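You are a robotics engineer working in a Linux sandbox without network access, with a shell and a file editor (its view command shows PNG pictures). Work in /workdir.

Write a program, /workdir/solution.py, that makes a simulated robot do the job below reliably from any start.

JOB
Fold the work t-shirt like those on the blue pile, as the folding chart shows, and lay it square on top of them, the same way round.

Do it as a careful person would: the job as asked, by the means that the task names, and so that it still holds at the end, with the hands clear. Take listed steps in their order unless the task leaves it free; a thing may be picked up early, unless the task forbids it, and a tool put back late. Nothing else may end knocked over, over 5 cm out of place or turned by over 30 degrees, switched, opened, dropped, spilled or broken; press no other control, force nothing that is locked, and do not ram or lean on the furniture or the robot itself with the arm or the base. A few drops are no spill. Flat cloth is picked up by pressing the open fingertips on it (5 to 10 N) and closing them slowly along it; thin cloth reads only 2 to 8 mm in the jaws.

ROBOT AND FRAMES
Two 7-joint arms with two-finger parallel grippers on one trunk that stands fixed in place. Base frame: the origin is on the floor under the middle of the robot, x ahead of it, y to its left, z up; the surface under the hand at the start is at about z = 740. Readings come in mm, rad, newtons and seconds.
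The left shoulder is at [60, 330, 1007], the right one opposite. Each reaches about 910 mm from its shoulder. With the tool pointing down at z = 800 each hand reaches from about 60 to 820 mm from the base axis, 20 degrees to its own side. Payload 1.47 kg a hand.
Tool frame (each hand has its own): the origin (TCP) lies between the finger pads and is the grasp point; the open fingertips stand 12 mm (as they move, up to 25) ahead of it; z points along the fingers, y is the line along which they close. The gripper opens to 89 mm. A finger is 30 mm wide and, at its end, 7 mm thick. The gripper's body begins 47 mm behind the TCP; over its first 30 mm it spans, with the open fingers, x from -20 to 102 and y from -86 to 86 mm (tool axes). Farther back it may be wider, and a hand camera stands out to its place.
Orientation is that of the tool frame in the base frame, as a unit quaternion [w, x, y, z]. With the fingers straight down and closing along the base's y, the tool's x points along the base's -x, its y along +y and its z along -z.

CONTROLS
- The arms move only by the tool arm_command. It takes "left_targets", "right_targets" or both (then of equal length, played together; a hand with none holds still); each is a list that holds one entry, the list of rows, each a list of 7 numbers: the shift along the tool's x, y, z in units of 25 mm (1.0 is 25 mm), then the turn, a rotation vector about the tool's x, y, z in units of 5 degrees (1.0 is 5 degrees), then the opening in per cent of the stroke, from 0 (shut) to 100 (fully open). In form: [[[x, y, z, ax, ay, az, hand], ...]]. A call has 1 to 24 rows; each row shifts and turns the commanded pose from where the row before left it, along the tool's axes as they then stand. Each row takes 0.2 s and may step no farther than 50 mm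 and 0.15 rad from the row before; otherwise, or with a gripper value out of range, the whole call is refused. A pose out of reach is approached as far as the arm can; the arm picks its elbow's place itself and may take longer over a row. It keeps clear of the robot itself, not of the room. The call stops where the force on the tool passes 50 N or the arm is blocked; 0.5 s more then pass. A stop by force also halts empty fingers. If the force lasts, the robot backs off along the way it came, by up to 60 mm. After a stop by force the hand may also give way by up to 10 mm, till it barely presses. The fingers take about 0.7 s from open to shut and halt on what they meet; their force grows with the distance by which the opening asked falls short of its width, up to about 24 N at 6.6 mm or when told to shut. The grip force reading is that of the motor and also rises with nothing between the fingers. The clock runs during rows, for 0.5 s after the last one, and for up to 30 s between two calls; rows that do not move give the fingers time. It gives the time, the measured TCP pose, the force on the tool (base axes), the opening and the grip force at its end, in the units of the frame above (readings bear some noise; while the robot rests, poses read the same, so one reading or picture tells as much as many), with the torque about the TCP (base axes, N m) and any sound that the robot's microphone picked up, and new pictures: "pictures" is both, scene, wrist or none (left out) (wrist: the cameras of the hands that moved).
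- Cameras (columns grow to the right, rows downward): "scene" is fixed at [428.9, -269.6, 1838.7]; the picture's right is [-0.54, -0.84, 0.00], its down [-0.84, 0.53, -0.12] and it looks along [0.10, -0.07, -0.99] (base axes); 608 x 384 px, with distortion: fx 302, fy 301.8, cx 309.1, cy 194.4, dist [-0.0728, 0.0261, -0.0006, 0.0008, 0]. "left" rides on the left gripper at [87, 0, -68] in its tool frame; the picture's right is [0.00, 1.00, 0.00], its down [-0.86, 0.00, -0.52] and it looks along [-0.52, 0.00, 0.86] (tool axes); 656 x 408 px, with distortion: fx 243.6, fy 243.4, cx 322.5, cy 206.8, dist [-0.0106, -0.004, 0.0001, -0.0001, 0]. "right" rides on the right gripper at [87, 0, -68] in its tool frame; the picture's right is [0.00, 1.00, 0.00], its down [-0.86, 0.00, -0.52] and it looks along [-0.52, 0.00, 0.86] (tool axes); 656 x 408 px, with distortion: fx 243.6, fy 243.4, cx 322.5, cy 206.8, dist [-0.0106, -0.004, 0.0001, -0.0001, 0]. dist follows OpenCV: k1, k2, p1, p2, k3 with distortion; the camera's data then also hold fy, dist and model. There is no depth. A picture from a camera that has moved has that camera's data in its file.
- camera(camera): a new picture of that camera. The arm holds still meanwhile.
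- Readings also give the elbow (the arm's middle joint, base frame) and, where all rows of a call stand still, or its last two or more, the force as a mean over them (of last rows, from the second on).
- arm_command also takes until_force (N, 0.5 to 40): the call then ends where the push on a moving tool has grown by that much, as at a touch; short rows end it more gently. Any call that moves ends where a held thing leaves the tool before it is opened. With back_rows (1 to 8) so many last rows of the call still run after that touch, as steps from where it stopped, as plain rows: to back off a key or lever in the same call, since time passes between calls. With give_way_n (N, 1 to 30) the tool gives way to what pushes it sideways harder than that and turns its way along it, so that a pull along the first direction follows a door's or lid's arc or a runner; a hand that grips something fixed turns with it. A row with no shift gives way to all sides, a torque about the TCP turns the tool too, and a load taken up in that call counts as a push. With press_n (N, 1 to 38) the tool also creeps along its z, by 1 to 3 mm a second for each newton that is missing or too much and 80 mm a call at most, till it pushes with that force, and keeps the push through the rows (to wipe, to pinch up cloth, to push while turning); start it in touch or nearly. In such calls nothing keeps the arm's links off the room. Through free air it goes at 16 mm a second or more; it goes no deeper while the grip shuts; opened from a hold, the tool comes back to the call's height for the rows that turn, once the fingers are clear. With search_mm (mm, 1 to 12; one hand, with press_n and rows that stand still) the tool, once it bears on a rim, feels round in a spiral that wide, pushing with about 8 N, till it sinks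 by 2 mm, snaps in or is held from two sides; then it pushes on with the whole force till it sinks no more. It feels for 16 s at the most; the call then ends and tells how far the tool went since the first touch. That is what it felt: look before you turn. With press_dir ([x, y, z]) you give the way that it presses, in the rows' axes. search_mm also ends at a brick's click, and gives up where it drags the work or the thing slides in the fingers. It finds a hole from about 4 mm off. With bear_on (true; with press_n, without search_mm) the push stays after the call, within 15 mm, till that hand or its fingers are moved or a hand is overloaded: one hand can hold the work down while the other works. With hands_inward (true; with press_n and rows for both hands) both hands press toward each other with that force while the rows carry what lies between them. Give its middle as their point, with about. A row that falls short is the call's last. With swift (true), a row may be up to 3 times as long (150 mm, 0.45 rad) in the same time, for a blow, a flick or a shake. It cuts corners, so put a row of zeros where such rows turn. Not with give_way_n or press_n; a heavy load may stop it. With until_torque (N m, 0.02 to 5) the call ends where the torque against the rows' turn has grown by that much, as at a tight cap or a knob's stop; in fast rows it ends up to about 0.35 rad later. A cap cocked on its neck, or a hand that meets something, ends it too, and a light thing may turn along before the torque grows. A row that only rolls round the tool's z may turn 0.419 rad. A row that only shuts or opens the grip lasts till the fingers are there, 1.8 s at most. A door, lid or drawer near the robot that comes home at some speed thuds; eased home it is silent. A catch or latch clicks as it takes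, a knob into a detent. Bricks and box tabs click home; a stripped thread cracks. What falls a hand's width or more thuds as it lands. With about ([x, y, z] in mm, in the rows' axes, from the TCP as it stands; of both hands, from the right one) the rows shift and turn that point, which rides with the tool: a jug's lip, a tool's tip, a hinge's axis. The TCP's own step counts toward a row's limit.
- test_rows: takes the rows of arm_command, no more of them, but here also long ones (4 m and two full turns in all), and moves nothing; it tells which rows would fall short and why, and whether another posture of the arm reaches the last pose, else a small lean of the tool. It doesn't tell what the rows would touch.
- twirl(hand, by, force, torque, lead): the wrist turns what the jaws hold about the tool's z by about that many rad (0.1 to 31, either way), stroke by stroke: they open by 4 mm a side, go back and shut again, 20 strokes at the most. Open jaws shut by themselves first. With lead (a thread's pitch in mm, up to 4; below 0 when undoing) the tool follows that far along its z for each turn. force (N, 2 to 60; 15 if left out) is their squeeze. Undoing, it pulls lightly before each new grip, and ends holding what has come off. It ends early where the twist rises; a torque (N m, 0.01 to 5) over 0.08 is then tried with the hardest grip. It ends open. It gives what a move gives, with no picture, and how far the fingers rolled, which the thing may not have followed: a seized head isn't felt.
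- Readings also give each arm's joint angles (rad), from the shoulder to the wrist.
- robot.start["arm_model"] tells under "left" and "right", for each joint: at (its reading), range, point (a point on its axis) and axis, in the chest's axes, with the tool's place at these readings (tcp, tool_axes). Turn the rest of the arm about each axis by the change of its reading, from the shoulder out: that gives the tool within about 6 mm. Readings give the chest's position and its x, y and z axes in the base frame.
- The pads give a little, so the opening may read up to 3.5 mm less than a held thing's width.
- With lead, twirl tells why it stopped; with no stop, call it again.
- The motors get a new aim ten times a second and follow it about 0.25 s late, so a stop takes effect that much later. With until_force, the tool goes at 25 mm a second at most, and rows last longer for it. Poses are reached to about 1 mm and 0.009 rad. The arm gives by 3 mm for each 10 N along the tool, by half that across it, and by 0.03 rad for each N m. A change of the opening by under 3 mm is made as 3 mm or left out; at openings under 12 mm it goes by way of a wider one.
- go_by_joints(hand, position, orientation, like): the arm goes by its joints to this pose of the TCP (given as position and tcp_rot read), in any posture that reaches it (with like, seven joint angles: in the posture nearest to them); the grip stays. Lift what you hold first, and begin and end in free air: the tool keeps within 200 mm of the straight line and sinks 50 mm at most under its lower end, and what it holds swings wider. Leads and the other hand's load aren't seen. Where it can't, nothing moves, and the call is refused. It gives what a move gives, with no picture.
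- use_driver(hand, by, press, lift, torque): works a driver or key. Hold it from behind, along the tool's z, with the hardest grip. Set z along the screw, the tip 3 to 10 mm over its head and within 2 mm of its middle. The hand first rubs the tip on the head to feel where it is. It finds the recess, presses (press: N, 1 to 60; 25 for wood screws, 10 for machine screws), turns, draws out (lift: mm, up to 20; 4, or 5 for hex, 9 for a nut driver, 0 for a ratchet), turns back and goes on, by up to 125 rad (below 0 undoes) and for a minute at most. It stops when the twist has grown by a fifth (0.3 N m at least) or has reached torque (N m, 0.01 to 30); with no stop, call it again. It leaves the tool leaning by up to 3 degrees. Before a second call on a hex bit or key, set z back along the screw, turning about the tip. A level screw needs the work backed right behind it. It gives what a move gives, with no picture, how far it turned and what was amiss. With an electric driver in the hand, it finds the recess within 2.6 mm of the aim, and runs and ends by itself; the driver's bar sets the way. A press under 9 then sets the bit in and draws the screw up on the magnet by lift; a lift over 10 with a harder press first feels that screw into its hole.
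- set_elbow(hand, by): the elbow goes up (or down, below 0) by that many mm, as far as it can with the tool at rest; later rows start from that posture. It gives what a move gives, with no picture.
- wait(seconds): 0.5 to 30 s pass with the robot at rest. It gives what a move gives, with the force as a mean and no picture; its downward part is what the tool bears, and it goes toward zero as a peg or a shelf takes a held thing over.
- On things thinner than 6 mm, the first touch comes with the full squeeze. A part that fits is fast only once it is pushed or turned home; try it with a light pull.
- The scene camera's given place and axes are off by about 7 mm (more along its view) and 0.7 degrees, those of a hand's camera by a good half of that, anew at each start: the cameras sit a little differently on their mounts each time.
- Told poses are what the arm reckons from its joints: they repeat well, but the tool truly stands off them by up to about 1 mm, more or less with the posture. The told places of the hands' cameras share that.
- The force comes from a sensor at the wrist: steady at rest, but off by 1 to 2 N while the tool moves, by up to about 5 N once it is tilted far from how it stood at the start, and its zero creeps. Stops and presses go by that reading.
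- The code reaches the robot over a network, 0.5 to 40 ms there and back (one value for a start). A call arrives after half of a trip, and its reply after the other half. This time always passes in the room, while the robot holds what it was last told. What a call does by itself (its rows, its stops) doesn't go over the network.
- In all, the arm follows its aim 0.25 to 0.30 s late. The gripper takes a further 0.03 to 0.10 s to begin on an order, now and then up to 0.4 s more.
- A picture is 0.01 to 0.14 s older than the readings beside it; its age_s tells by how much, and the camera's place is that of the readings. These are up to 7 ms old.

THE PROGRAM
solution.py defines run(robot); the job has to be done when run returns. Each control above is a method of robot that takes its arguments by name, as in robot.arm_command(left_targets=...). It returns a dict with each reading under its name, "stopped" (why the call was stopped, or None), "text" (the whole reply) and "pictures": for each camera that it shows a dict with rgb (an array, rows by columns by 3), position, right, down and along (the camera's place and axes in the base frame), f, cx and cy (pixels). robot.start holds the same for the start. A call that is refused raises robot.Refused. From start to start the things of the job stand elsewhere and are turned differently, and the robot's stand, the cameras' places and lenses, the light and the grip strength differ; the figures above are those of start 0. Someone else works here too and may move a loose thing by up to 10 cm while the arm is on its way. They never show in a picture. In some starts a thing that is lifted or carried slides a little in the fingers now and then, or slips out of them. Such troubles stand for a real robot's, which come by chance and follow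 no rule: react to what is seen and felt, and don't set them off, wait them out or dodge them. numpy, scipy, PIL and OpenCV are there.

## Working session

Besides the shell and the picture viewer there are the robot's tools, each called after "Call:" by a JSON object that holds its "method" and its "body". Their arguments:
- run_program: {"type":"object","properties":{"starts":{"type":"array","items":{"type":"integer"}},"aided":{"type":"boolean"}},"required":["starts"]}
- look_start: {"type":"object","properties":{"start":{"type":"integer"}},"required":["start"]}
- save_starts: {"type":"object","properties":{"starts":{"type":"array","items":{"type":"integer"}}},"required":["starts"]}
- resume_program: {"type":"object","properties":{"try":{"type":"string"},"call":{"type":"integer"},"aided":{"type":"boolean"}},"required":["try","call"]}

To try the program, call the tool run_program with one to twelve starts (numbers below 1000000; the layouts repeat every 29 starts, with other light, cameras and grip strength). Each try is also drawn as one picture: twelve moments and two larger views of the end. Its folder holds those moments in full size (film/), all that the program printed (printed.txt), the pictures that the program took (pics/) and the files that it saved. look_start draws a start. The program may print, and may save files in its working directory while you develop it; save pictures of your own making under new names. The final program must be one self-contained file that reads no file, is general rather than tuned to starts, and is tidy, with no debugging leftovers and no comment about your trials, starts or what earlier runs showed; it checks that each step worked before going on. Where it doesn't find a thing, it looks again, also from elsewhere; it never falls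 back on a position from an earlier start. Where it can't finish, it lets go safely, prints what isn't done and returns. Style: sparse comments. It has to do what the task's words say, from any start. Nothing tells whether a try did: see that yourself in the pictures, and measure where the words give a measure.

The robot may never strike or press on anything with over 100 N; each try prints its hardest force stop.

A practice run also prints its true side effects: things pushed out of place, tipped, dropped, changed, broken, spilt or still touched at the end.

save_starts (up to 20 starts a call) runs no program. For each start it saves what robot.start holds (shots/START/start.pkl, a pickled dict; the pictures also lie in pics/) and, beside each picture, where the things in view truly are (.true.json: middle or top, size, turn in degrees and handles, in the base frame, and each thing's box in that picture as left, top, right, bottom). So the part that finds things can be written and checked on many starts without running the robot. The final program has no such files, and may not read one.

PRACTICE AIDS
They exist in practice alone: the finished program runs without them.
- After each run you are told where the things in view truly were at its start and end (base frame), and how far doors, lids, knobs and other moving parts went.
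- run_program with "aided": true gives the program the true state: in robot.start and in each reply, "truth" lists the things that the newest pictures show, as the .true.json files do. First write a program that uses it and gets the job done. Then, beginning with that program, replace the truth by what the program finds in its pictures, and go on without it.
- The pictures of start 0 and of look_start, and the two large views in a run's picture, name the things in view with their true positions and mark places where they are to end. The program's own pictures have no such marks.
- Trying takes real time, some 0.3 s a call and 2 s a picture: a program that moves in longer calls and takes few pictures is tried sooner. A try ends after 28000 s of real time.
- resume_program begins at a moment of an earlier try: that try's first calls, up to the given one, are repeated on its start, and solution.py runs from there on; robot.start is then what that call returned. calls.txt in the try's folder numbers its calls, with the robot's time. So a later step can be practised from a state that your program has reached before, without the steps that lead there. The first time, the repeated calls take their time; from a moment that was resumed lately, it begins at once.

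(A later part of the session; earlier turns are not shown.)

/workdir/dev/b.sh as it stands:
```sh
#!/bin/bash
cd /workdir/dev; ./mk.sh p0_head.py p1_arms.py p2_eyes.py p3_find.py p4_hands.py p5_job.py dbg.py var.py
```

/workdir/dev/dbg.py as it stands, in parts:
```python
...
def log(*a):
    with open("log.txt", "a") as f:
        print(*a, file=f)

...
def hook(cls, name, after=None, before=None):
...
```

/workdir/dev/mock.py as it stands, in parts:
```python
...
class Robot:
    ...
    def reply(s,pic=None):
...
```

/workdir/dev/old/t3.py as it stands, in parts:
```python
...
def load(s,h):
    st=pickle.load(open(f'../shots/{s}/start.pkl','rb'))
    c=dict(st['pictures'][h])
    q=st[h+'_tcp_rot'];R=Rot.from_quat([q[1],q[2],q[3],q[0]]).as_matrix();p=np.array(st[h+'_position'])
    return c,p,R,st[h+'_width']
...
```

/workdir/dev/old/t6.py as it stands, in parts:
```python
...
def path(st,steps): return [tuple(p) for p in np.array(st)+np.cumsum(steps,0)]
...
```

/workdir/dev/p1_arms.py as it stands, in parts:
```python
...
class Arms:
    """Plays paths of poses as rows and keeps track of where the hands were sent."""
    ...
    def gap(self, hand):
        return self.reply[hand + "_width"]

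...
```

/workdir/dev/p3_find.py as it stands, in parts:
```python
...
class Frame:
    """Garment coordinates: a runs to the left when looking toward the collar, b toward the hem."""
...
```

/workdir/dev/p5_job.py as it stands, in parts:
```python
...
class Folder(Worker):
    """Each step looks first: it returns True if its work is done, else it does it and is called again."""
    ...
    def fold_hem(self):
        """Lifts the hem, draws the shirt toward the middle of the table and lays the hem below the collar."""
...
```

View /workdir/v/a.png

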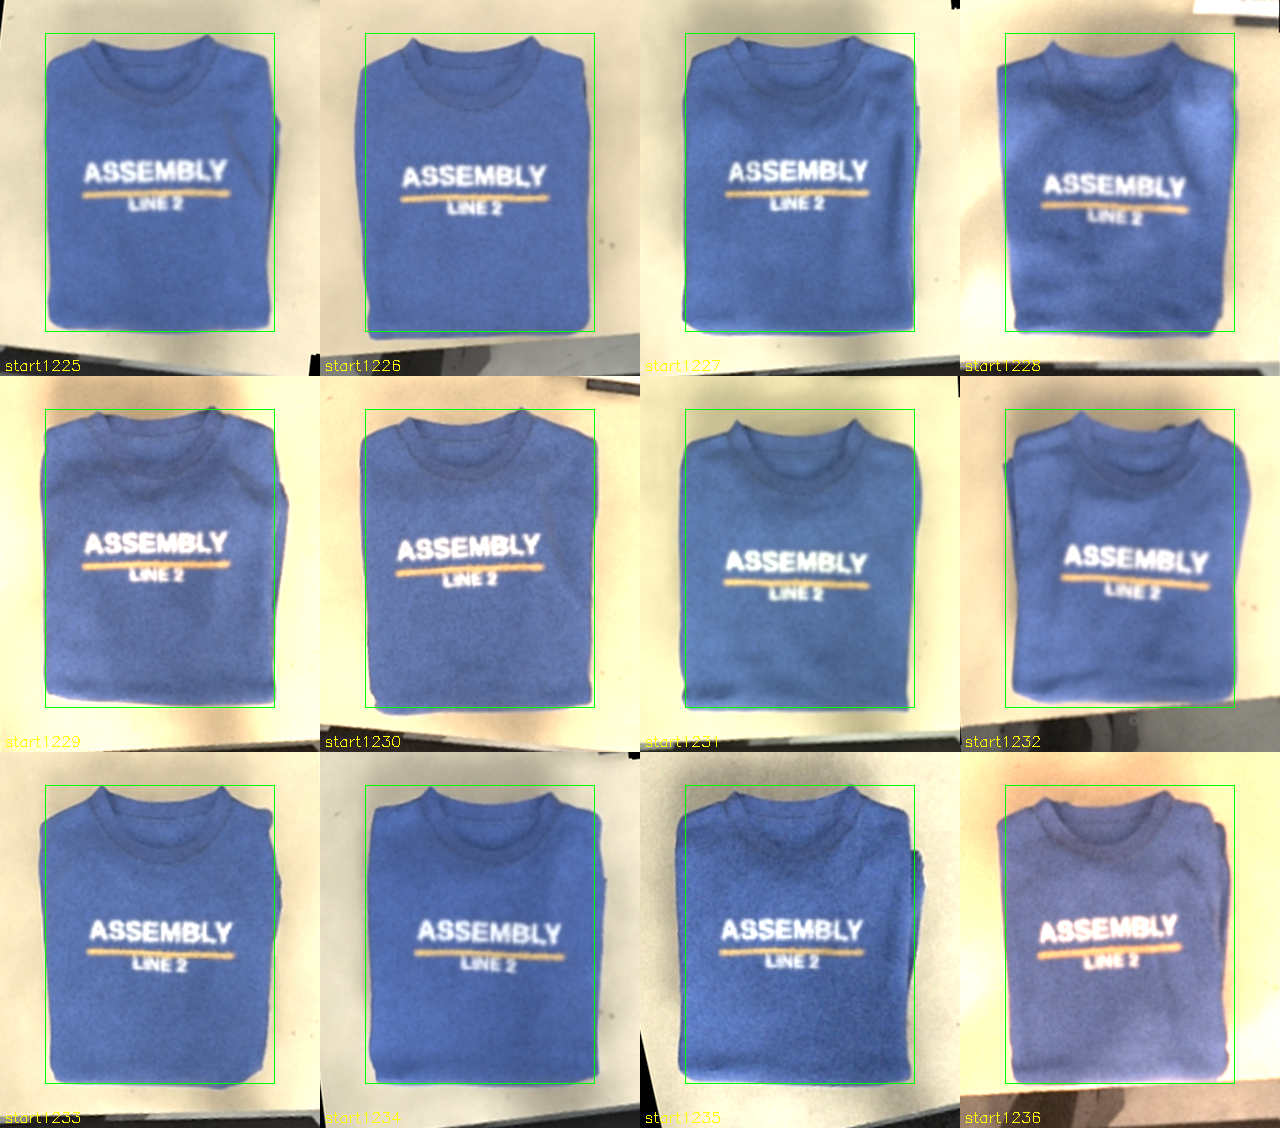

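```bash
cd /workdir/dev; cat dbg.py; cat var.py; cat pick.py; python3 hm2.py 060; ls ../runs/060_start1232 ../runs/060_start1232/film; cat ../runs/060_start1232/printed.txt
```

```text
import time, json
T0 = time.time()
def log(*a):
    with open("log.txt", "a") as f:
        print(*a, file=f)

def things(r):
    t = r.get("truth") or []
    return t["things"] if isinstance(t, dict) else t

def note(A, tag, full=False):
    r = A.reply
    t = next((x for x in things(r) if x["name"] == "work t-shirt"), None)
    log("%-8s t=%.0f real=%d" % (tag, r["time_s"], time.time() - T0), " | ".join("%s w=%.1f miss=%.1f" % (h[0], r[h + "_width"], A.miss(h)) for h in HANDS),
        *([np.array(t["own_corners"], int).tolist(), np.array(t["neck"], int).tolist(), t["top_z"]] if t else []))
    if full and t:
        log("   T", json.dumps({"tag": tag, "shirt": t, "pile": [x for x in things(r) if x["name"].startswith("folded")]}))

PIC = [0]
_send = Arms.send
def send(self, path, pictures, options):
    done = _send(self, path, pictures, options)
    for line in self.reply["text"].split("\n"):
        if not line.startswith(("stops so far", "time_s", "left_", "right_", "chest", "truth", "left joints", "right joints")):
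            log("  !", "t=%.1f" % self.reply["time_s"], line[:220])
    if self.reply["stopped"] and "reach" not in self.reply["stopped"] and "as much as" not in self.reply["stopped"]:
        for h in path[0]:
            log("   stop", h, *[np.round(self.reply[h + k], 2).tolist() for k in ("_position", "_wrist_force", "_ft_torque", "_joint angles", "_elbow")], tool_poses(h, path[-1][h])[0].round())
    return done
Arms.send = send

def hook(cls, name, after=None, before=None):
    f = getattr(cls, name)
    def g(self, *a, **k):
        if before: before(self, *a, **k)
        r = f(self, *a, **k)
        if after: after(self, r, *a, **k)
        return r
    g.__name__ = name
    setattr(cls, name, g)

fr = lambda F: "%s %.1f" % (F.origin.round(), F.angle)
hook(Worker, "check_grip", before=lambda W, *a, **k: note(W.arms, "grip"))
hook(Folder, "achieve", before=lambda W, step, *a: log("--", step.__name__, *[x for x in a if isinstance(x, int)], "t=%.0f" % W.arms.reply["time_s"]))
hook(Worker, "let_go", before=lambda W: log("LET GO", __import__("traceback").format_exc()[-430:]))
hook(Folder, "sweep", before=lambda W, a, top, lack: log("lack", a, round(lack)))
hook(Worker, "look", before=lambda W, **k: log("swivel", {h: round(W.arms.elbow_swivel(h)) for h in k}), after=lambda W, r, **k: log("swivel after", {h: round(W.arms.elbow_swivel(h)) for h in k}))
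hook(Folder, "refit", after=lambda W, r, *a: log("refit", fr(W.shirt), round(r, 2)))
def after_centre(W, F, depth, last):
    log("centre", fr(F), [[round(W.side_at(depth, s, b)) for s in (1, -1)] for b in np.linspace(70, last, 5 if last > 400 else 3)],
        [round(W.end_at(depth, a, last + 45, -1)) for a in (-100, 0, 100)])
hook(Folder, "centre", after=after_centre)
_find_pile = find_pile
def find_pile(*a):
    s, P, pts = _find_pile(*a)
    log("pile", P and (P.at(0, 178).round(), round(P.angle, 1)), round(s, 2))
    return s, P, pts
def after_pile(W, r):
    P, loaded = r[0], W.loaded
    log('   out', (np.percentile(np.abs(W.pile.of(r[1]) - (0, PILE_MIDDLE)), 99.8, axis=0) - (HALF_PILE, PILE_LENGTH / 2)).round())
    log("   true", [(np.array(x["centre"], int).tolist(), x["yaw"]) for x in things(W.arms.reply) if x["name"].startswith("folded")], "extent", np.percentile(P.of(r[1])[:, 0], [0.3, 99.7]).round())
    if loaded:
        note(W.arms, "on pile" if not getattr(W, "seen", 0) else "end", True)
        log("   P", json.dumps({"tag": "on pile" if not getattr(W, "seen", 0) else "end", "position": np.array(W.arms.reply["pictures"]["right"]["position"]).tolist()}))
        if not getattr(W, "seen", 0) and PROFILE:
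            A, c = W.arms, P.at(0, 178)
            back = A.at["left"]
            both = lambda dx, z: {h: pose(c + (dx, s * 330), z, s * 270, OPEN, (0, -s * 45)) for h, s in (("left", 1), ("right", -1))}
            home = dict(A.at)
            try:
                for dx in (-70, 70):
                    A.move({"right": changed(W.lookout("right", c + (dx, -55)), z=1030)}, {"rows": 2}, pictures="wrist")
                    log("   S", json.dumps(np.array(A.reply["pictures"]["right"]["position"]).tolist()))
                A.move(both(-30, 1000))
                A.move(both(0, 830), {"rows": 2}, pictures="wrist")
                A.move(both(-30, 1000), home)
            except Trouble:
                W.let_go()
        W.seen = 1
hook(Folder, "look_at_pile", after=after_pile)
def before_pinch(W, *ps, **k):
    log("pinch", [(p.spot.round().tolist(), int(p.skew)) for p in ps])
hook(Worker, "pinch", before=before_pinch)
_fs = Folder.fold_side
def fold_side(W, s):
    depth = W.survey()[1]
    try:
        log("corner", s, round(W.end_at(depth, s * 170, 645, -1)), round(W.side_at(depth, s, 580)))
    except Trouble:
        pass
    return _fs(W, s)
Folder.fold_side = fold_side
hook(Worker, "smooth_off", before=lambda W, *a: note(W.arms, "down", W.loaded), after=lambda W, r, *a: note(W.arms, "off", W.loaded))
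def after_look(W, r, **k):
    if len(k) == 2 and W.shirt is not None:
        note(W.arms, "rest")
hook(Worker, "look", after=after_look)
PROFILE = False
_run = run
def run(robot):
    key = round(10 * robot.start["left_position"][0])
    v = next((v for p, v in PICK.items() if length(np.subtract(p, robot.start["pictures"]["left"]["position"])) < 1.5), VARIANTS[key % len(VARIANTS)])
    log("variant   ", v)
    globals().update(v)
    try:
        _run(robot)
    except Exception:
        import traceback
        log(traceback.format_exc()[-700:])
        print("FAILED")
PICK = {}
VARIANTS = [dict(INSET=34),dict(INSET=27)]
import sys,glob,json
# pick.py "{start: dict(...), ...}" [default dict]: writes var.py with variants for starts that were run before
V=eval(sys.argv[1]); out={}
for s,v in V.items():
    p=json.load(open(sorted(glob.glob(f'/workdir/runs/*_start{s}/pics/000_left.json'))[0]))['position']
    out[(round(p[0]),round(p[1]),round(p[2]))]=v
assert len(out)==len(V)
open('/workdir/dev/var.py','w').write('PICK = %r\nVARIANTS = %s\n'%(out,sys.argv[2] if len(sys.argv)>2 else '[dict()]'))
060_start1225 base 221 good 0.95 q 0.51 [ 8. 18. 25. 37. 50.] true top None
060_start1226 base 215 good 1.00 q 0.60 [ 5. 17. 23. 35. 37.] true top None
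060_start1227 base 221 good 1.00 q 0.62 [ 9. 18. 23. 29. 32.] true top None
060_start1228 base 218 good 0.96 q 0.57 [ 5. 17. 22. 32. 37.] true top None
060_start1229 base 218 good 1.00 q 0.57 [ 9. 19. 24. 33. 35.] true top None
060_start1230 base 221 good 0.99 q 0.49 [ 8. 19. 23. 33. 47.] true top None
060_start1231 base 213 good 0.99 q 0.58 [ 8. 20. 23. 31. 37.] true top None
060_start1232 base 221 good 1.00 q 0.59 [ 7. 20. 25. 34. 40.] true top None
060_start1233 base 220 good 0.98 q 0.55 [ 6. 20. 24. 33. 37.] true top None
060_start1234 base 220 good 0.99 q 0.54 [ 8. 19. 27. 35. 41.] true top None
060_start1235 base 218 good 0.95 q 0.44 [ 6. 17. 21. 31. 50.] true top None
060_start1236 base 223 good 0.98 q 0.50 [12. 21. 25. 34. 36.] true top None
../runs/060_start1232:
calls.txt
film
film.png
pics
printed.txt
solution.py

../runs/060_start1232/film:
00_0s.png
01_24s.png
02_48s.png
03_79s.png
04_101s.png
05_121s.png
06_156s.png
07_186s.png
08_218s.png
09_261s.png
10_322s.png
11_370s.png
Trying again: a move was stopped: stopped in row 6 (right hand): the force on the tool passed its limit at 50 N (the readings are from after the stop); the commanded pose is now the measured one.
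Trying again: a move was stopped: stopped in row 5 (right hand): the force on the tool passed its limit at 50 N (the readings are from after the stop); the commanded pose is now the measured one.
The shirt lies folded on the pile.
```

View /workdir/runs/060_start1232/film.png

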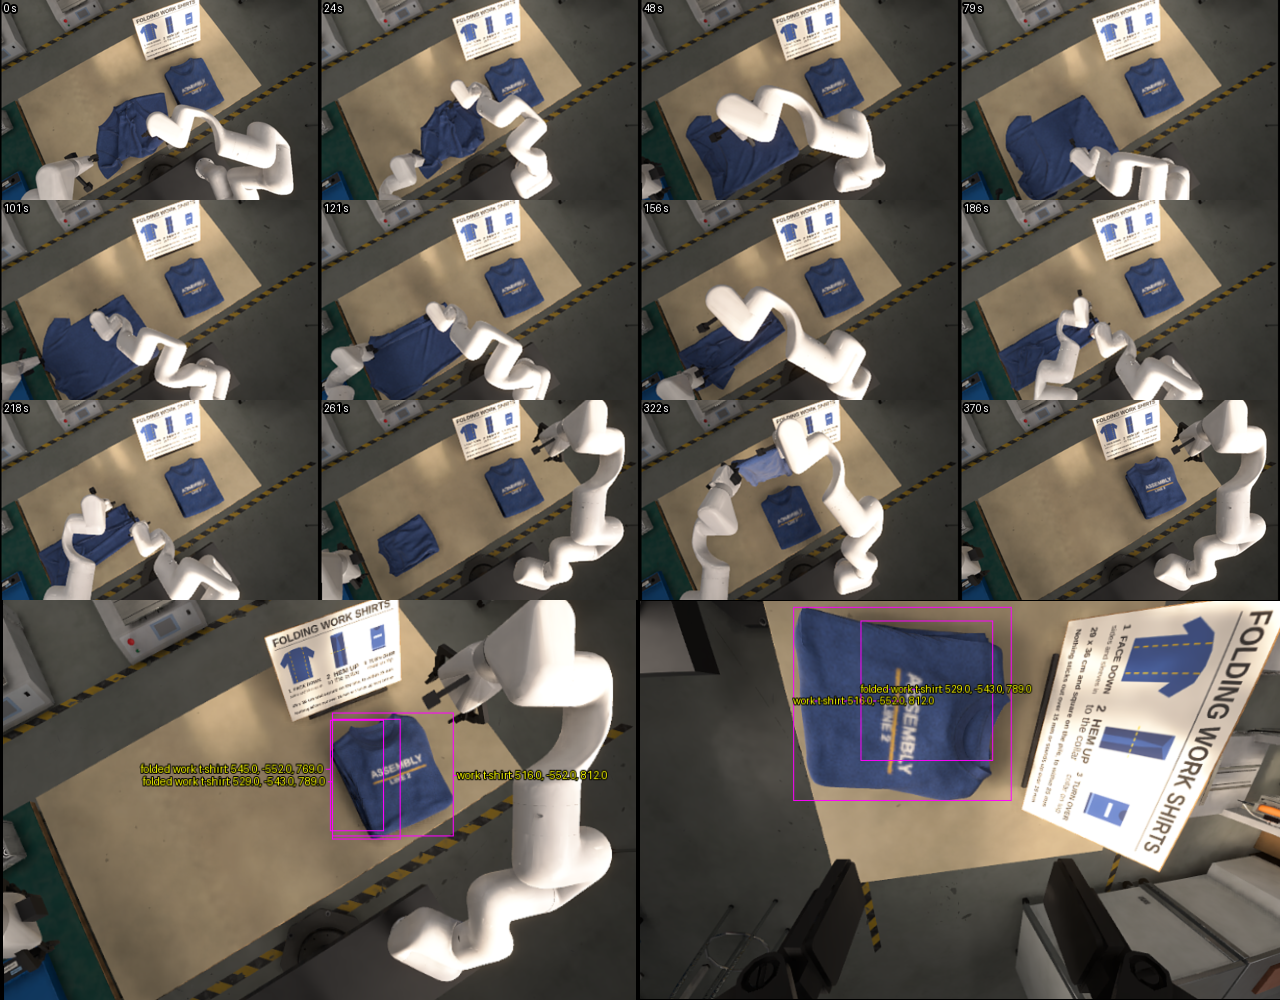

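```bash
cd /workdir/dev; python3 pick.py "{}" "[dict()]"; python3 - <<'E'
s=open('dbg.py').read()
if 'hook(Pinch, "balance"' not in s:
    s=s.replace('PROFILE = False','''hook(Pinch, "balance", after=lambda p, r, push, tq: log("   bal", p.hand, round(push, 1), tq.round(), r, round(p.level, 1), round(p.rise, 1), p.aside.round(), p.wedges))
_cmd_send = Arms.send
def send2(self, path, pictures, options):
    done = _cmd_send(self, path, pictures, options)
    if VERBOSE:
        for h in path[0]:
            log("      .", h, "t=%.1f" % self.reply["time_s"], *[np.round(self.reply[h + k], 2).tolist() for k in ("_position", "_wrist_force", "_ft_torque", "_joint angles", "_elbow")], round(self.gap(h), 1))
    return done
Arms.send = send2
VERBOSE = True
PROFILE = False''')
    open('dbg.py','w').write(s)
E
./b.sh
```

```text
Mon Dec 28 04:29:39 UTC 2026
```

Call:
{"method": "run_program", "body": {"starts": [1232], "aided": true}}

```text
start 1232: the program ran to its end; ended at 328 s after 104 calls; force stops 0; side effects: none; picture: runs/061_start1232/film.png
truly, at the start (base frame, mm): work t-shirt middle [481.0, -60.0, 751.0], its own corners (two of the hem, then the upper outer ends) [[632.0, -34.0, 766.0], [377.0, 40.0, 790.0], [618.0, -342.0, 741.0], [339.0, 232.0, 741.0]], the middle of its top edge [651.0, 38.0, 742.0], 47% lying open; folded work t-shirt middle [542.0, -546.0, 789.0], turned -97.0 degrees; folded work t-shirt middle [558.0, -554.0, 769.0], turned -96.0 degrees; folded work t-shirt middle [552.0, -549.0, 749.0], turned -98.0 degrees
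truly, at the end (base frame, mm): work t-shirt middle [508.0, -550.0, 813.0], its own corners (two of the hem, then the upper outer ends) [[632.0, -521.0, 806.0], [634.0, -632.0, 804.0], [609.0, -557.0, 802.0], [590.0, -553.0, 830.0]], the middle of its top edge [690.0, -579.0, 803.0], 30% lying open; folded work t-shirt middle [527.0, -544.0, 789.0], turned -99.0 degrees; folded work t-shirt middle [543.0, -552.0, 769.0], turned -97.0 degrees
The shirt lies folded on the pile.
```

```bash
cd /workdir/dev; cat > ../solution.py <<'E'
def run(robot):
    print(robot.start["text"][:1500])
E
grep -n -A14 "fold_hem" ../runs/061_start1232/log.txt | cut -c1-260 | head -40
```

```text
158:-- fold_hem t=176
159-centre [563. 528.] 90.5 [[130, -131], [132, -132], [134, -133], [126, -125], [115, -114]] [668, 669, 675]
160-pinch [([478.0, -97.0], 0), ([660.0, -89.0], -15)]
161-      . left t=184.9 [647.3, -121.4, 802.2] [0.2, 0.1, 0.0] [-0.01, 0.03, 0.0] [0.72, 1.06, -0.06, 0.95, -0.12, 0.97, 0.5] [273.0, 146.0, 1104.9] 63.7
162-      . right t=184.9 [476.8, -130.8, 802.6] [-0.1, -0.1, -0.2] [0.02, -0.03, -0.01] [-0.54, 0.32, 0.95, 2.39, -0.55, 0.47, 0.84] [185.9, -356.0, 1275.0] 61.6
163-      . left t=186.3 [648.4, -120.9, 764.9] [-1.1, 3.2, 3.2] [-0.28, 0.09, -0.19] [0.72, 1.12, -0.06, 0.94, -0.12, 0.92, 0.51] [277.2, 142.9, 1087.1] 64.0
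164-      . right t=186.3 [476.1, -130.0, 764.2] [-1.4, -2.8, 5.4] [0.0, 0.06, -0.21] [-0.41, 0.43, 0.78, 2.37, -0.75, 0.4, 0.99] [217.2, -358.0, 1258.2] 62.4
165-   bal right 5.6 [ -20.   90. -200.] True 736.9 5.0 [8. 0.] False
166-   bal left 3.2 [-270.   60. -190.] False 736.2 4.1 [12. -3.] False
167-      . left t=187.3 [648.5, -120.8, 764.6] [-0.9, 2.4, 4.0] [-0.21, 0.03, -0.09] [0.72, 1.11, -0.06, 0.96, -0.12, 0.9, 0.51] [277.0, 144.4, 1088.8] 64.0
168-      . right t=187.3 [476.0, -129.7, 764.0] [-2.6, -2.3, 7.8] [-0.16, 0.1, -0.17] [-0.4, 0.43, 0.78, 2.37, -0.75, 0.4, 0.99] [217.1, -357.2, 1257.9] 62.4
169-   bal right 8.0 [-180.  130. -160.] True 737.1 5.0 [8. 0.] False
170-   bal left 4.0 [-200.    0.  -90.] False 735.2 3.2 [12. -3.] False
171-      . left t=188.3 [648.8, -120.8, 764.5] [-1.7, 1.8, 6.4] [0.07, 0.05, 0.04] [0.71, 1.12, -0.05, 0.96, -0.11, 0.9, 0.5] [278.2, 144.8, 1088.7] 64.5
172-      . right t=188.3 [476.0, -129.6, 763.9] [-2.0, -2.2, 5.8] [-0.21, 0.1, -0.09] [-0.4, 0.43, 0.78, 2.37, -0.75, 0.41, 0.99] [218.1, -356.9, 1258.0] 62.9
```

Call:
{"method": "resume_program", "body": {"try": "060_start1232", "call": 62}}

```text
start 1232: the program ran to its end; ended at 180 s after 0 calls; force stops 0; side effects: ws tee is still touched; picture: runs/062_start1232/film.png
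truly, at the start (base frame, mm): work t-shirt middle [481.0, -60.0, 751.0], its own corners (two of the hem, then the upper outer ends) [[632.0, -34.0, 766.0], [377.0, 40.0, 790.0], [618.0, -342.0, 741.0], [339.0, 232.0, 741.0]], the middle of its top edge [651.0, 38.0, 742.0], 47% lying open; folded work t-shirt middle [542.0, -546.0, 789.0], turned -97.0 degrees; folded work t-shirt middle [558.0, -554.0, 769.0], turned -96.0 degrees; folded work t-shirt middle [552.0, -549.0, 749.0], turned -98.0 degrees
truly, at the end (base frame, mm): work t-shirt middle [556.0, 238.0, 747.0], its own corners (two of the hem, then the upper outer ends) [[565.0, -92.0, 764.0], [544.0, -124.0, 764.0], [611.0, 382.0, 772.0], [521.0, 397.0, 760.0]], the middle of its top edge [529.0, 539.0, 740.0], 50% lying open; folded work t-shirt middle [552.0, -549.0, 749.0], turned -98.0 degrees; folded work t-shirt middle [542.0, -546.0, 789.0], turned -97.0 degrees; folded work t-shirt middle [558.0, -554.0, 769.0], turned -96.0 degrees
time_s: 179.9
left_position: [640.7, -97.6, 763.3]
left_tcp_rot: [-0.024, 0.985, -0.16, 0.061]
left_wrist_force: [-0.2, 0.8, 3.5]
left_ft_torque: [-0.1, 0.06, 0.0]
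left_width: 66.3
left_grip_force: 0.7
left_joint angles: [0.688, 1.105, -0.051, 0.948, -0.066, 1.007, 0.377]
left_elbow: [282.1, 151.0, 1091.9]
right_position: [466.6, -116.9, 764.2]
right_tcp_rot: [-0.035, 0.997, 0.011, 0.068]
right_wrist_force: [-2.0, -0.8, 5.4]
right_ft_torque: [-0.13, 0.1, -0.07]
right_width: 62.4
right_grip_force: 2.0
right_joint angles: [-1.651, -0.506, 2.206, 2.354, 0.92, 0.48, -0.201]
right_elbow: [116.1, -164.9, 1247.8]
left joints allow a turn about the tool's z of: [3.665, -2.967]
right joints allow a turn about the tool's z of: [3.491, -3.491]
chest position: [-0.2, 0.0, 1006.9]
chest axes: [[1.0, 0.0, 0.0002], [0.0, 1.0, 0.0], [-0.0002, 0.0, 1.0]]
```

Call:
{"method": "resume_program", "body": {"try": "060_start1232", "call": 63}}

```text
start 1232: the program ran to its end; ended at 182 s after 0 calls; force stops 1, the hardest at 50 N; side effects: ws tee is still touched; picture: runs/063_start1232/film.png
truly, at the start (base frame, mm): work t-shirt middle [481.0, -60.0, 751.0], its own corners (two of the hem, then the upper outer ends) [[632.0, -34.0, 766.0], [377.0, 40.0, 790.0], [618.0, -342.0, 741.0], [339.0, 232.0, 741.0]], the middle of its top edge [651.0, 38.0, 742.0], 47% lying open; folded work t-shirt middle [542.0, -546.0, 789.0], turned -97.0 degrees; folded work t-shirt middle [558.0, -554.0, 769.0], turned -96.0 degrees; folded work t-shirt middle [552.0, -549.0, 749.0], turned -98.0 degrees
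truly, at the end (base frame, mm): work t-shirt middle [557.0, 237.0, 747.0], its own corners (two of the hem, then the upper outer ends) [[565.0, -92.0, 774.0], [547.0, -121.0, 770.0], [611.0, 382.0, 773.0], [521.0, 396.0, 760.0]], the middle of its top edge [529.0, 539.0, 740.0], 48% lying open; folded work t-shirt middle [552.0, -549.0, 749.0], turned -98.0 degrees; folded work t-shirt middle [542.0, -546.0, 789.0], turned -97.0 degrees; folded work t-shirt middle [558.0, -554.0, 769.0], turned -96.0 degrees
time_s: 181.5
left_position: [645.3, -83.4, 769.7]
left_tcp_rot: [-0.058, 0.984, -0.152, 0.067]
left_wrist_force: [0.0, 1.9, 2.1]
left_ft_torque: [0.04, -0.01, 0.02]
left_width: 7.3
left_grip_force: 13.2
left_joint angles: [0.709, 1.098, -0.091, 0.944, -0.101, 1.044, 0.412]
left_elbow: [279.1, 149.0, 1093.9]
right_position: [466.8, -105.2, 768.4]
right_tcp_rot: [-0.066, 0.995, 0.02, 0.065]
right_wrist_force: [-0.6, -2.0, 3.5]
right_ft_torque: [-0.07, 0.05, 0.02]
right_width: 18.5
right_grip_force: 3.7
right_joint angles: [-1.689, -0.473, 2.241, 2.347, 0.972, 0.487, -0.271]
right_elbow: [120.1, -172.9, 1252.8]
left joints allow a turn about the tool's z of: [3.665, -2.967]
right joints allow a turn about the tool's z of: [3.491, -3.316]
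chest position: [-0.1, 0.1, 1006.9]
chest axes: [[1.0, 0.0001, 0.0001], [-0.0001, 1.0, -0.0001], [-0.0001, 0.0001, 1.0]]
stops so far: 1, the hardest at 50 N
stopped in row 6 (right hand): the force on the tool passed its limit at 50 N (the readings are from after the stop); the commanded pose is now the measured one
```

```bash
cd /workdir/dev; ls; python3 - <<'E'
import pickle,glob,numpy as np
s=pickle.load(open(sorted(glob.glob('/workdir/shots/*/start.pkl'))[0],'rb'))
m=s['arm_model']['right']
print(m if not isinstance(m,dict) else {k:v for k,v in m.items()})
E
grep -h "\. right" ../runs/061_start1232/log.txt | awk '{print}' | cut -c1-200 | sed -n 1,80p
```

```text
b.sh
cmp.py
dbg.py
e.sh
ev.py
exp.py
f.sh
fin.py
fin2.py
flat.py
ft.py
ft2.py
fu.py
hm.py
hm2.py
hm3.py
lg.sh
m.sh
mk.sh
mo.py
mock.py
off.py
old
ov.py
p0_head.py
p1_arms.py
p2_eyes.py
p3_find.py
p4_hands.py
p5_job.py
pick.py
pk.py
pl.py
pp.py
prof.py
pt.py
pv.py
raw.py
skew.py
sl.py
st.py
starts.json
sv.py
t8.py
tab.py
tail.py
tip.py
tl.py
var.py
x6.py
y1.py
z.py
{'at': [1.87326, -0.66549, -1.52612, 1.86558, -0.68312, 1.36502, -2.62044], 'range': [[-3.05433, 3.05433], [-2.02458, 2.05949], [-3.05433, 3.05433], [-0.05236, 3.15905], [-3.05433, 3.05433], [-1.65806, 3.10669], [-3.05433, 3.05433]], 'point': [[60.0, -330.0, 0.0], [60.0, -330.0, 0.0], [113.9, -502.7, 230.5], [163.4, -485.3, 231.9], [489.1, -354.4, 221.6], [489.1, -354.4, 221.6], [555.2, -316.6, 124.8]], 'axis': [[0.0, 0.0, 1.0], [-0.9546, -0.2979, 0.0], [0.184, -0.5895, 0.7866], [-0.2767, 0.7368, 0.6169], [0.8491, 0.4881, -0.2022], [-0.4986, 0.8668, -0.0016], [0.0027, -0.0003, -1.0]], 'slides': [False, False, False, False, False, False, False], 'tcp': [555.6, -316.6, -25.0], 'tool_axes': [[-1.0, -0.0009, -0.0027], [-0.0009, 1.0, -0.0003], [0.0027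, -0.0003, -1.0]]}
      . right t=1.6 [409.9, -212.7, 1162.3] [-0.1, 0.0, -0.1] [0.01, -0.02, 0.0] [1.42, -0.51, -0.75, 1.78, -0.35, 1.74, -2.47] [79.1, -442.9, 1282.1] 88.9
      . right t=11.6 [480.0, -563.5, 1202.0] [0.1, -0.3, 0.2] [0.04, 0.02, 0.0] [-0.64, 0.29, 0.02, 0.97, 0.22, 2.01, -2.11] [168.0, -409.1, 1272.8] 88.9
      . right t=14.4 [558.9, -211.7, 1202.3] [0.1, -0.4, 0.0] [0.05, 0.01, 0.0] [-0.14, 0.21, 0.31, 1.13, 0.18, 1.76, -1.37] [172.1, -329.2, 1283.0] 88.9
      . right t=18.5 [645.6, -223.8, 974.9] [-0.1, 0.1, 0.2] [-0.02, -0.02, -0.01] [-0.03, 0.48, 0.28, 1.38, -0.13, 1.34, -1.47] [240.9, -321.0, 1243.1] 44.5
      . right t=20.9 [645.3, -223.7, 802.1] [0.1, -0.2, 0.1] [0.03, 0.0, 0.0] [-0.02, 0.65, 0.25, 1.63, -0.19, 0.92, -1.41] [278.1, -322.1, 1210.0] 44.5
      . right t=23.0 [646.3, -223.0, 764.6] [-1.0, -0.3, 4.2] [0.06, 0.0, 0.0] [-0.02, 0.72, 0.24, 1.64, -0.21, 0.85, -1.42] [292.1, -322.9, 1194.0] 44.7
      . right t=24.0 [646.3, -223.0, 764.5] [-0.9, -0.1, 5.0] [0.06, 0.0, 0.0] [-0.02, 0.72, 0.24, 1.64, -0.21, 0.84, -1.42] [291.0, -323.1, 1194.2] 44.7
      . right t=25.0 [646.6, -223.0, 764.3] [-1.8, -0.2, 6.6] [0.05, 0.02, 0.0] [-0.02, 0.72, 0.24, 1.64, -0.21, 0.85, -1.42] [292.0, -323.0, 1194.0] 45.2
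      . right t=27.2 [627.7, -225.7, 765.7] [2.9, 0.7, 7.7] [0.04, 0.01, -0.05] [-0.03, 0.67, 0.25, 1.72, -0.21, 0.82, -1.43] [280.8, -324.2, 1206.0] 3.6
      . right t=33.4 [298.0, -146.6, 1392.6] [0.4, 0.2, -0.7] [0.0, 0.02, 0.04] [-0.05, -0.22, 0.43, 0.91, 0.2, 2.18, 0.29] [42.9, -306.9, 1303.1] 3.1
      . right t=36.6 [275.9, -152.1, 1383.6] [0.1, 0.0, -0.6] [0.02, -0.03, 0.04] [-0.1, -0.24, 0.48, 0.91, 0.21, 2.27, 0.69] [39.1, -304.0, 1303.1] 3.1
      . right t=43.3 [287.6, 421.3, 775.2] [0.1, -0.3, 0.3] [-0.09, -0.01, -0.02] [0.8, 1.34, 0.8, 0.92, -0.23, 0.71, 1.25] [237.9, -93.1, 1037.9] 3.1
      . right t=46.1 [285.6, 450.1, 862.6] [0.1, -0.4, 0.0] [0.01, 0.01, -0.04] [0.81, 1.24, 0.83, 0.92, -0.21, 0.66, 1.28] [231.1, -94.0, 1067.9] 40.0
      . right t=50.7 [506.3, -31.7, 1202.2] [0.5, -0.1, 0.4] [-0.02, 0.06, 0.01] [-0.38, 0.45, 1.32, 1.13, -0.28, 1.68, -0.77] [208.1, -334.8, 1265.0] 88.9
      . right t=60.6 [601.5, 72.5, 769.7] [-0.8, -0.8, 3.2] [-0.02, -0.01, -0.02] [0.76, 0.87, -0.23, 1.38, 0.47, 0.83, 0.32] [255.1, -161.2, 1156.1] 30.4
      . right t=72.0 [601.6, 72.6, 824.5] [0.3, -0.4, -0.2] [0.06, 0.05, 0.0] [0.77, 0.79, -0.25, 1.37, 0.43, 0.93, 0.36] [243.9, -170.0, 1178.2] 30.4
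      . right t=75.2 [397.7, 75.9, 770.2] [-1.1, -0.7, 4.6] [-0.09, 0.05, -0.02] [1.04, 0.44, -0.18, 2.15, 0.49, 0.44, 0.45] [153.9, -187.0, 1251.0] 30.4
      . right t=85.9 [397.5, 75.2, 824.7] [0.0, -0.3, 0.1] [0.04, 0.01, 0.0] [1.08, 0.31, -0.24, 2.15, 0.39, 0.56, 0.54] [136.0, -214.0, 1271.0] 30.4
      . right t=90.1 [499.0, -33.4, 1202.3] [0.0, 0.1, 0.0] [-0.01, -0.01, -0.01] [0.79, 0.2, -0.36, 1.17, 0.29, 1.68, -1.09] [147.1, -269.1, 1284.9] 88.9
      . right t=100.3 [603.0, 72.8, 769.8] [-0.8, -0.9, 3.5] [-0.04, 0.03, -0.02] [0.75, 0.87, -0.22, 1.38, 0.47, 0.83, 0.32] [256.0, -161.9, 1156.0] 29.6
      . right t=107.8 [602.7, 72.1, 825.1] [-0.1, 0.0, -0.2] [0.01, -0.01, -0.01] [0.76, 0.78, -0.24, 1.37, 0.43, 0.92, 0.35] [244.9, -171.9, 1177.9] 29.6
      . right t=112.0 [497.6, -36.1, 1201.3] [0.0, 0.0, 0.0] [0.0, 0.0, -0.01] [0.59, 0.16, -0.12, 1.21, 0.24, 1.65, -1.06] [145.0, -280.0, 1288.0] 88.9
      . right t=115.5 [720.4, -99.0, 801.9] [-0.1, -0.3, -0.6] [0.04, -0.02, -0.01] [0.41, 1.04, -0.2, 0.93, 0.26, 1.19, -1.19] [320.0, -228.1, 1110.0] 45.5
      . right t=116.7 [720.8, -99.0, 764.7] [0.1, 0.0, 1.8] [0.0, -0.01, -0.01] [0.41, 1.1, -0.18, 0.95, 0.27, 1.12, -1.19] [325.0, -226.9, 1094.9] 45.5
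      . right t=117.6 [721.2, -99.1, 764.4] [-1.2, -1.0, 5.6] [-0.05, 0.11, 0.03] [0.4, 1.09, -0.18, 0.96, 0.27, 1.11, -1.19] [325.0, -227.1, 1096.1] 46.0
      . right t=118.7 [722.1, -99.5, 764.4] [-1.1, -0.3, 5.8] [-0.07, -0.05, -0.01] [0.4, 1.11, -0.18, 0.92, 0.27, 1.13, -1.19] [327.1, -229.0, 1091.1] 46.0
      . right t=121.0 [702.7, -95.9, 766.1] [2.5, -0.5, 7.0] [-0.09, 0.01, 0.02] [0.44, 1.02, -0.21, 1.09, 0.3, 1.08, -1.23] [315.1, -221.0, 1117.1] 4.4
      . right t=122.8 [782.5, -98.2, 773.4] [-0.6, -0.4, -0.1] [0.09, -0.01, 0.01] [0.37, 1.14, -0.17, 0.9, 0.32, 0.89, -1.28] [332.0, -234.0, 1080.9] 4.4
      . right t=125.7 [601.9, -94.0, 776.8] [0.4, 0.0, 0.3] [0.01, 0.03, -0.01] [0.64, 0.66, -0.27, 1.71, 0.23, 0.8, -1.14] [244.0, -210.0, 1206.9] 4.4
      . right t=128.4 [556.5, -94.7, 864.3] [0.0, -0.3, -0.2] [0.05, 0.0, -0.01] [0.71, 0.39, -0.3, 1.86, 0.14, 0.91, -1.05] [189.0, -239.9, 1259.1] 39.5
      . right t=132.0 [567.3, -45.2, 1202.6] [0.0, 0.1, 0.0] [-0.01, 0.01, -0.01] [0.58, 0.38, -0.27, 0.93, 0.34, 1.69, -1.17] [197.9, -256.2, 1260.0] 88.9
      . right t=135.4 [339.8, -85.5, 801.8] [-0.1, -0.2, -0.1] [0.04, -0.02, -0.01] [0.77, -0.02, -0.04, 2.62, -0.05, 0.51, -0.81] [95.0, -298.8, 1300.8] 44.7
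      . right t=137.3 [340.8, -84.3, 764.0] [-1.2, -1.2, 4.9] [-0.07, -0.03, -0.04] [0.77, 0.11, -0.04, 2.63, -0.06, 0.37, -0.8] [122.1, -273.9, 1293.0] 44.7
      . right t=138.3 [340.8, -84.3, 764.0] [-0.9, -1.2, 4.8] [-0.04, -0.02, -0.04] [0.77, 0.11, -0.04, 2.63, -0.06, 0.37, -0.8] [122.1, -273.9, 1293.0] 44.7
      . right t=140.5 [350.8, -82.5, 766.0] [1.3, 0.8, 6.3] [0.0, -0.12, -0.01] [0.75, 0.12, -0.04, 2.6, -0.06, 0.38, -0.84] [125.0, -271.9, 1291.0] 4.4
      . right t=143.1 [545.7, -83.7, 775.9] [-0.4, 0.0, 0.4] [0.06, -0.01, -0.01] [0.53, 0.52, -0.07, 1.94, 0.06, 0.69, -1.16] [224.9, -237.0, 1235.9] 3.9
      . right t=145.2 [590.4, -84.4, 866.4] [-0.1, 0.1, -0.1] [-0.02, -0.01, -0.01] [0.52, 0.48, -0.1, 1.69, 0.06, 0.98, -1.19] [221.1, -244.2, 1242.2] 39.5
      . right t=148.0 [568.6, -34.9, 1201.8] [-0.2, 0.0, -0.4] [0.02, -0.03, -0.01] [0.44, 0.4, -0.02, 0.9, 0.23, 1.67, -1.1] [206.0, -262.0, 1257.2] 88.9
      . right t=176.1 [568.9, -35.4, 1202.0] [0.0, 0.1, -0.4] [0.01, 0.0, -0.01] [0.44, 0.4, -0.02, 0.9, 0.23, 1.67, -1.1] [206.0, -261.9, 1257.1] 88.9
      . right t=184.9 [476.8, -130.8, 802.6] [-0.1, -0.1, -0.2] [0.02, -0.03, -0.01] [-0.54, 0.32, 0.95, 2.39, -0.55, 0.47, 0.84] [185.9, -356.0, 1275.0] 61.6
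      . right t=186.3 [476.1, -130.0, 764.2] [-1.4, -2.8, 5.4] [0.0, 0.06, -0.21] [-0.41, 0.43, 0.78, 2.37, -0.75, 0.4, 0.99] [217.2, -358.0, 1258.2] 62.4
      . right t=187.3 [476.0, -129.7, 764.0] [-2.6, -2.3, 7.8] [-0.16, 0.1, -0.17] [-0.4, 0.43, 0.78, 2.37, -0.75, 0.4, 0.99] [217.1, -357.2, 1257.9] 62.4
      . right t=188.3 [476.0, -129.6, 763.9] [-2.0, -2.2, 5.8] [-0.21, 0.1, -0.09] [-0.4, 0.43, 0.78, 2.37, -0.75, 0.41, 0.99] [218.1, -356.9, 1258.0] 62.9
      . right t=189.3 [476.2, -129.4, 763.8] [-2.6, -2.4, 8.1] [-0.1, 0.12, -0.13] [-0.39, 0.43, 0.77, 2.36, -0.76, 0.42, 1.0] [217.9, -355.0, 1257.9] 62.9
      . right t=191.7 [477.7, -104.2, 767.5] [-0.1, -7.6, 10.3] [0.5, 0.34, -0.46] [-0.44, 0.47, 0.82, 2.37, -0.72, 0.31, 0.95] [225.0, -365.1, 1252.2] 6.8
      . right t=196.9 [461.9, 110.5, 1021.5] [0.5, 0.1, -0.3] [-0.04, -0.02, -0.02] [-0.28, 0.38, 1.16, 1.78, -0.06, 0.88, 0.82] [197.8, -319.1, 1271.2] 5.2
      . right t=201.0 [467.4, 265.8, 792.7] [0.7, 0.1, 0.7] [0.0, -0.03, -0.01] [0.6, 1.06, 0.58, 1.12, -0.46, 0.92, 1.12] [272.0, -148.9, 1112.1] 5.2
      . right t=204.6 [463.9, 355.6, 870.2] [0.0, -0.3, 0.0] [0.05, 0.0, -0.01] [0.76, 1.1, 0.55, 0.89, -0.46, 0.83, 1.16] [246.0, -117.0, 1101.2] 50.4
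      . right t=209.0 [567.2, -55.1, 1201.9] [-0.1, -0.6, -0.5] [0.09, 0.0, -0.01] [-0.17, 0.53, 1.04, 0.9, -0.29, 1.72, -0.89] [236.1, -314.0, 1247.0] 86.8
      . right t=215.7 [538.5, -605.8, 1202.1] [-0.2, 0.0, -0.4] [0.03, -0.04, -0.01] [-0.83, 0.36, 0.32, 0.93, 0.1, 1.77, -2.08] [173.0, -430.0, 1263.0] 86.8
      . right t=217.3 [538.5, -605.7, 1202.1] [-0.2, 0.1, -0.3] [0.02, -0.04, -0.01] [-0.83, 0.36, 0.32, 0.93, 0.1, 1.77, -2.08] [173.0, -430.0, 1263.0] 86.8
      . right t=222.8 [548.6, -725.3, 1027.2] [0.3, 0.2, 0.0] [0.01, 0.03, 0.0] [-0.63, 0.67, -0.18, 0.93, 0.22, 1.61, 0.66] [233.0, -469.0, 1205.0] 86.8
      . right t=224.8 [550.0, -736.3, 856.5] [-0.1, 0.0, -0.5] [0.01, -0.01, -0.01] [-0.59, 0.76, -0.21, 1.26, 0.27, 1.23, 0.82] [253.0, -473.0, 1182.8] 86.8
      . right t=228.9 [550.3, -736.5, 767.1] [-0.3, -0.2, -0.2] [0.03, -0.05, -0.01] [-0.6, 0.88, -0.19, 1.32, 0.3, 1.06, 0.79] [269.0, -483.9, 1152.9] 86.8
      . right t=244.6 [517.5, -371.7, 757.5] [-0.1, -3.3, 1.6] [0.01, -0.04, -0.04] [-0.06, 0.35, -0.06, 2.28, 0.31, 0.54, 1.29] [208.9, -342.0, 1264.1] 87.1
      . right t=246.6 [513.3, -405.4, 963.1] [-0.3, -0.2, 0.1] [0.04, -0.04, -0.01] [-0.09, -0.02, -0.14, 2.08, 0.15, 1.1, 1.39] [106.0, -341.0, 1301.1] 86.8
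      . right t=251.9 [505.3, -279.9, 1173.7] [-0.1, 0.1, -0.2] [0.0, -0.01, -0.02] [0.1, -0.06, -0.11, 1.52, 0.22, 1.67, -1.18] [95.8, -331.9, 1301.9] 86.8
      . right t=253.5 [504.3, -265.2, 1201.9] [-0.1, -0.3, -0.1] [0.04, 0.0, -0.01] [0.11, -0.02, -0.11, 1.41, 0.25, 1.75, -1.52] [105.7, -330.1, 1300.9] 86.8
      . right t=255.9 [564.7, -57.6, 1202.2] [-0.4, -0.4, -0.1] [0.06, -0.05, -0.03] [0.35, 0.37, 0.07, 0.92, 0.2, 1.71, -1.11] [205.0, -273.0, 1261.1] 86.8
      . right t=263.8 [470.7, 56.3, 800.9] [-0.2, -0.1, -0.1] [0.01, -0.02, -0.01] [0.25, 0.54, 0.51, 1.93, -0.26, 0.67, 0.92] [238.1, -256.9, 1235.0] 69.9
      . right t=265.3 [471.6, 55.9, 762.6] [-0.5, -0.5, 3.3] [0.08, -0.01, -0.01] [0.27, 0.63, 0.49, 1.92, -0.33, 0.6, 0.95] [254.8, -251.1, 1216.8] 69.9
      . right t=266.2 [471.6, 56.2, 762.4] [-1.6, -1.6, 5.8] [-0.01, 0.02, -0.03] [0.27, 0.63, 0.48, 1.92, -0.33, 0.6, 0.96] [254.9, -250.1, 1216.9] 70.7
      . right t=269.0 [475.4, 86.8, 770.5] [-0.2, -4.3, 13.6] [0.07, -0.04, -0.05] [0.23, 0.66, 0.55, 1.92, -0.29, 0.48, 0.89] [262.8, -255.0, 1212.0] 9.6
      . right t=274.1 [481.3, 224.2, 1192.2] [0.5, -0.1, -0.7] [-0.02, 0.04, -0.05] [0.38, 0.61, 0.79, 0.91, -0.09, 1.23, 0.6] [231.1, -222.1, 1226.1] 8.1
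      . right t=279.5 [747.6, -350.5, 1195.1] [0.4, 1.6, -1.1] [0.12, 0.02, 0.0] [-0.43, 0.55, 0.74, 0.92, -0.46, 1.3, -1.33] [243.9, -376.0, 1235.9] 8.1
      . right t=282.7 [747.7, -351.3, 1194.7] [-0.1, 2.2, -0.7] [0.08, 0.0, -0.02] [-0.43, 0.55, 0.74, 0.92, -0.46, 1.3, -1.33] [243.9, -376.9, 1235.8] 8.1
      . right t=286.7 [513.2, -321.4, 908.8] [0.1, 0.5, -0.6] [-0.02, -0.06, -0.02] [-0.81, 0.02, 0.83, 2.2, -0.02, 0.92, -1.44] [116.1, -333.0, 1299.0] 8.1
      . right t=289.1 [364.4, -306.1, 841.8] [1.1, 0.2, 0.2] [0.03, -0.12, -0.02] [-0.6, -0.45, 0.73, 2.77, 0.44, 0.76, -1.73] [4.0, -249.0, 1287.9] 8.1
      . right t=291.8 [271.2, -297.9, 926.5] [-0.3, -0.2, -0.3] [0.03, -0.03, 0.0] [-0.39, -1.07, 0.47, 2.86, 0.42, 1.32, -1.74] [-148.1, -219.0, 1188.8] 49.7
      . right t=295.6 [566.4, -57.9, 1201.4] [0.0, -0.2, -0.2] [0.04, 0.0, -0.01] [-0.15, 0.48, 0.93, 0.93, -0.2, 1.7, -0.93] [228.2, -312.1, 1252.1] 88.9
      . right t=299.4 [517.4, -276.7, 1202.4] [-0.1, -0.3, -0.3] [0.06, -0.01, -0.01] [-0.28, 0.03, 0.27, 1.34, 0.24, 1.77, -1.54] [121.9, -333.0, 1297.8] 88.9
      . right t=300.9 [517.5, -277.0, 1202.6] [-0.2, -0.3, -0.5] [0.07, -0.03, -0.01] [-0.28, 0.03, 0.27, 1.34, 0.24, 1.77, -1.54] [121.9, -333.0, 1297.8] 88.9
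      . right t=304.0 [510.2, -33.6, 856.2] [-0.1, 0.1, -0.5] [-0.01, -0.03, 0.01] [0.2, 0.47, 0.49, 1.79, -0.36, 1.06, -0.61] [225.0, -272.1, 1248.0] 88.9
      . right t=308.1 [510.5, -34.4, 767.4] [-0.1, 0.0, -0.3] [0.0, -0.02, 0.0] [0.24, 0.62, 0.43, 1.83, -0.45, 0.88, -0.54] [258.0, -260.0, 1218.1] 88.9
      . right t=323.2 [531.9, -385.0, 758.2] [-0.3, 3.0, 0.8] [0.02, -0.03, -0.04] [-0.35, 0.4, 0.26, 2.21, -0.44, 0.59, -1.18] [216.0, -372.1, 1257.0] 88.9
      . right t=325.0 [535.6, -349.2, 962.8] [-0.1, 0.3, -0.5] [-0.06, -0.01, 0.0] [-0.34, 0.04, 0.36, 2.02, -0.17, 1.11, -1.36] [122.9, -332.1, 1298.0] 88.9
      . right t=327.8 [537.8, -605.8, 1202.5] [-0.3, 0.1, -0.2] [0.01, -0.05, -0.01] [-0.7, 0.36, 0.12, 0.91, 0.18, 1.79, -2.12] [181.0, -423.9, 1262.2] 88.9
```

```bash
cd /workdir/dev; cat > h1.py <<'E'

_rp = Arms.reposture
def rp(self, hand, goal, *a, **k):
    r = _rp(self, hand, goal, *a, **k)
    log("      repost", hand, goal.round(), np.round(self.reply[hand + "_joint angles"], 2).tolist(), self.reply[hand + "_elbow"])
    return r
Arms.reposture = rp
def run(robot):
    W = Folder(robot)
    W.shirt, W.near = Frame((556, 539), 91.5), 300
    _pinch = W.pinch
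    def pinch(*a, **k):
        try:
            _pinch(*a, **k)
        except Trouble as t:
            log("TROUBLE", t)
        raise KeyError
    W.pinch = pinch
    try:
        W.fold_hem()
    except KeyError:
        pass
    print(open("log.txt").read())
E
./mk.sh p0_head.py p1_arms.py p2_eyes.py p3_find.py p4_hands.py p5_job.py dbg.py var.py h1.py
```

```text
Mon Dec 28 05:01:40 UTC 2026
```

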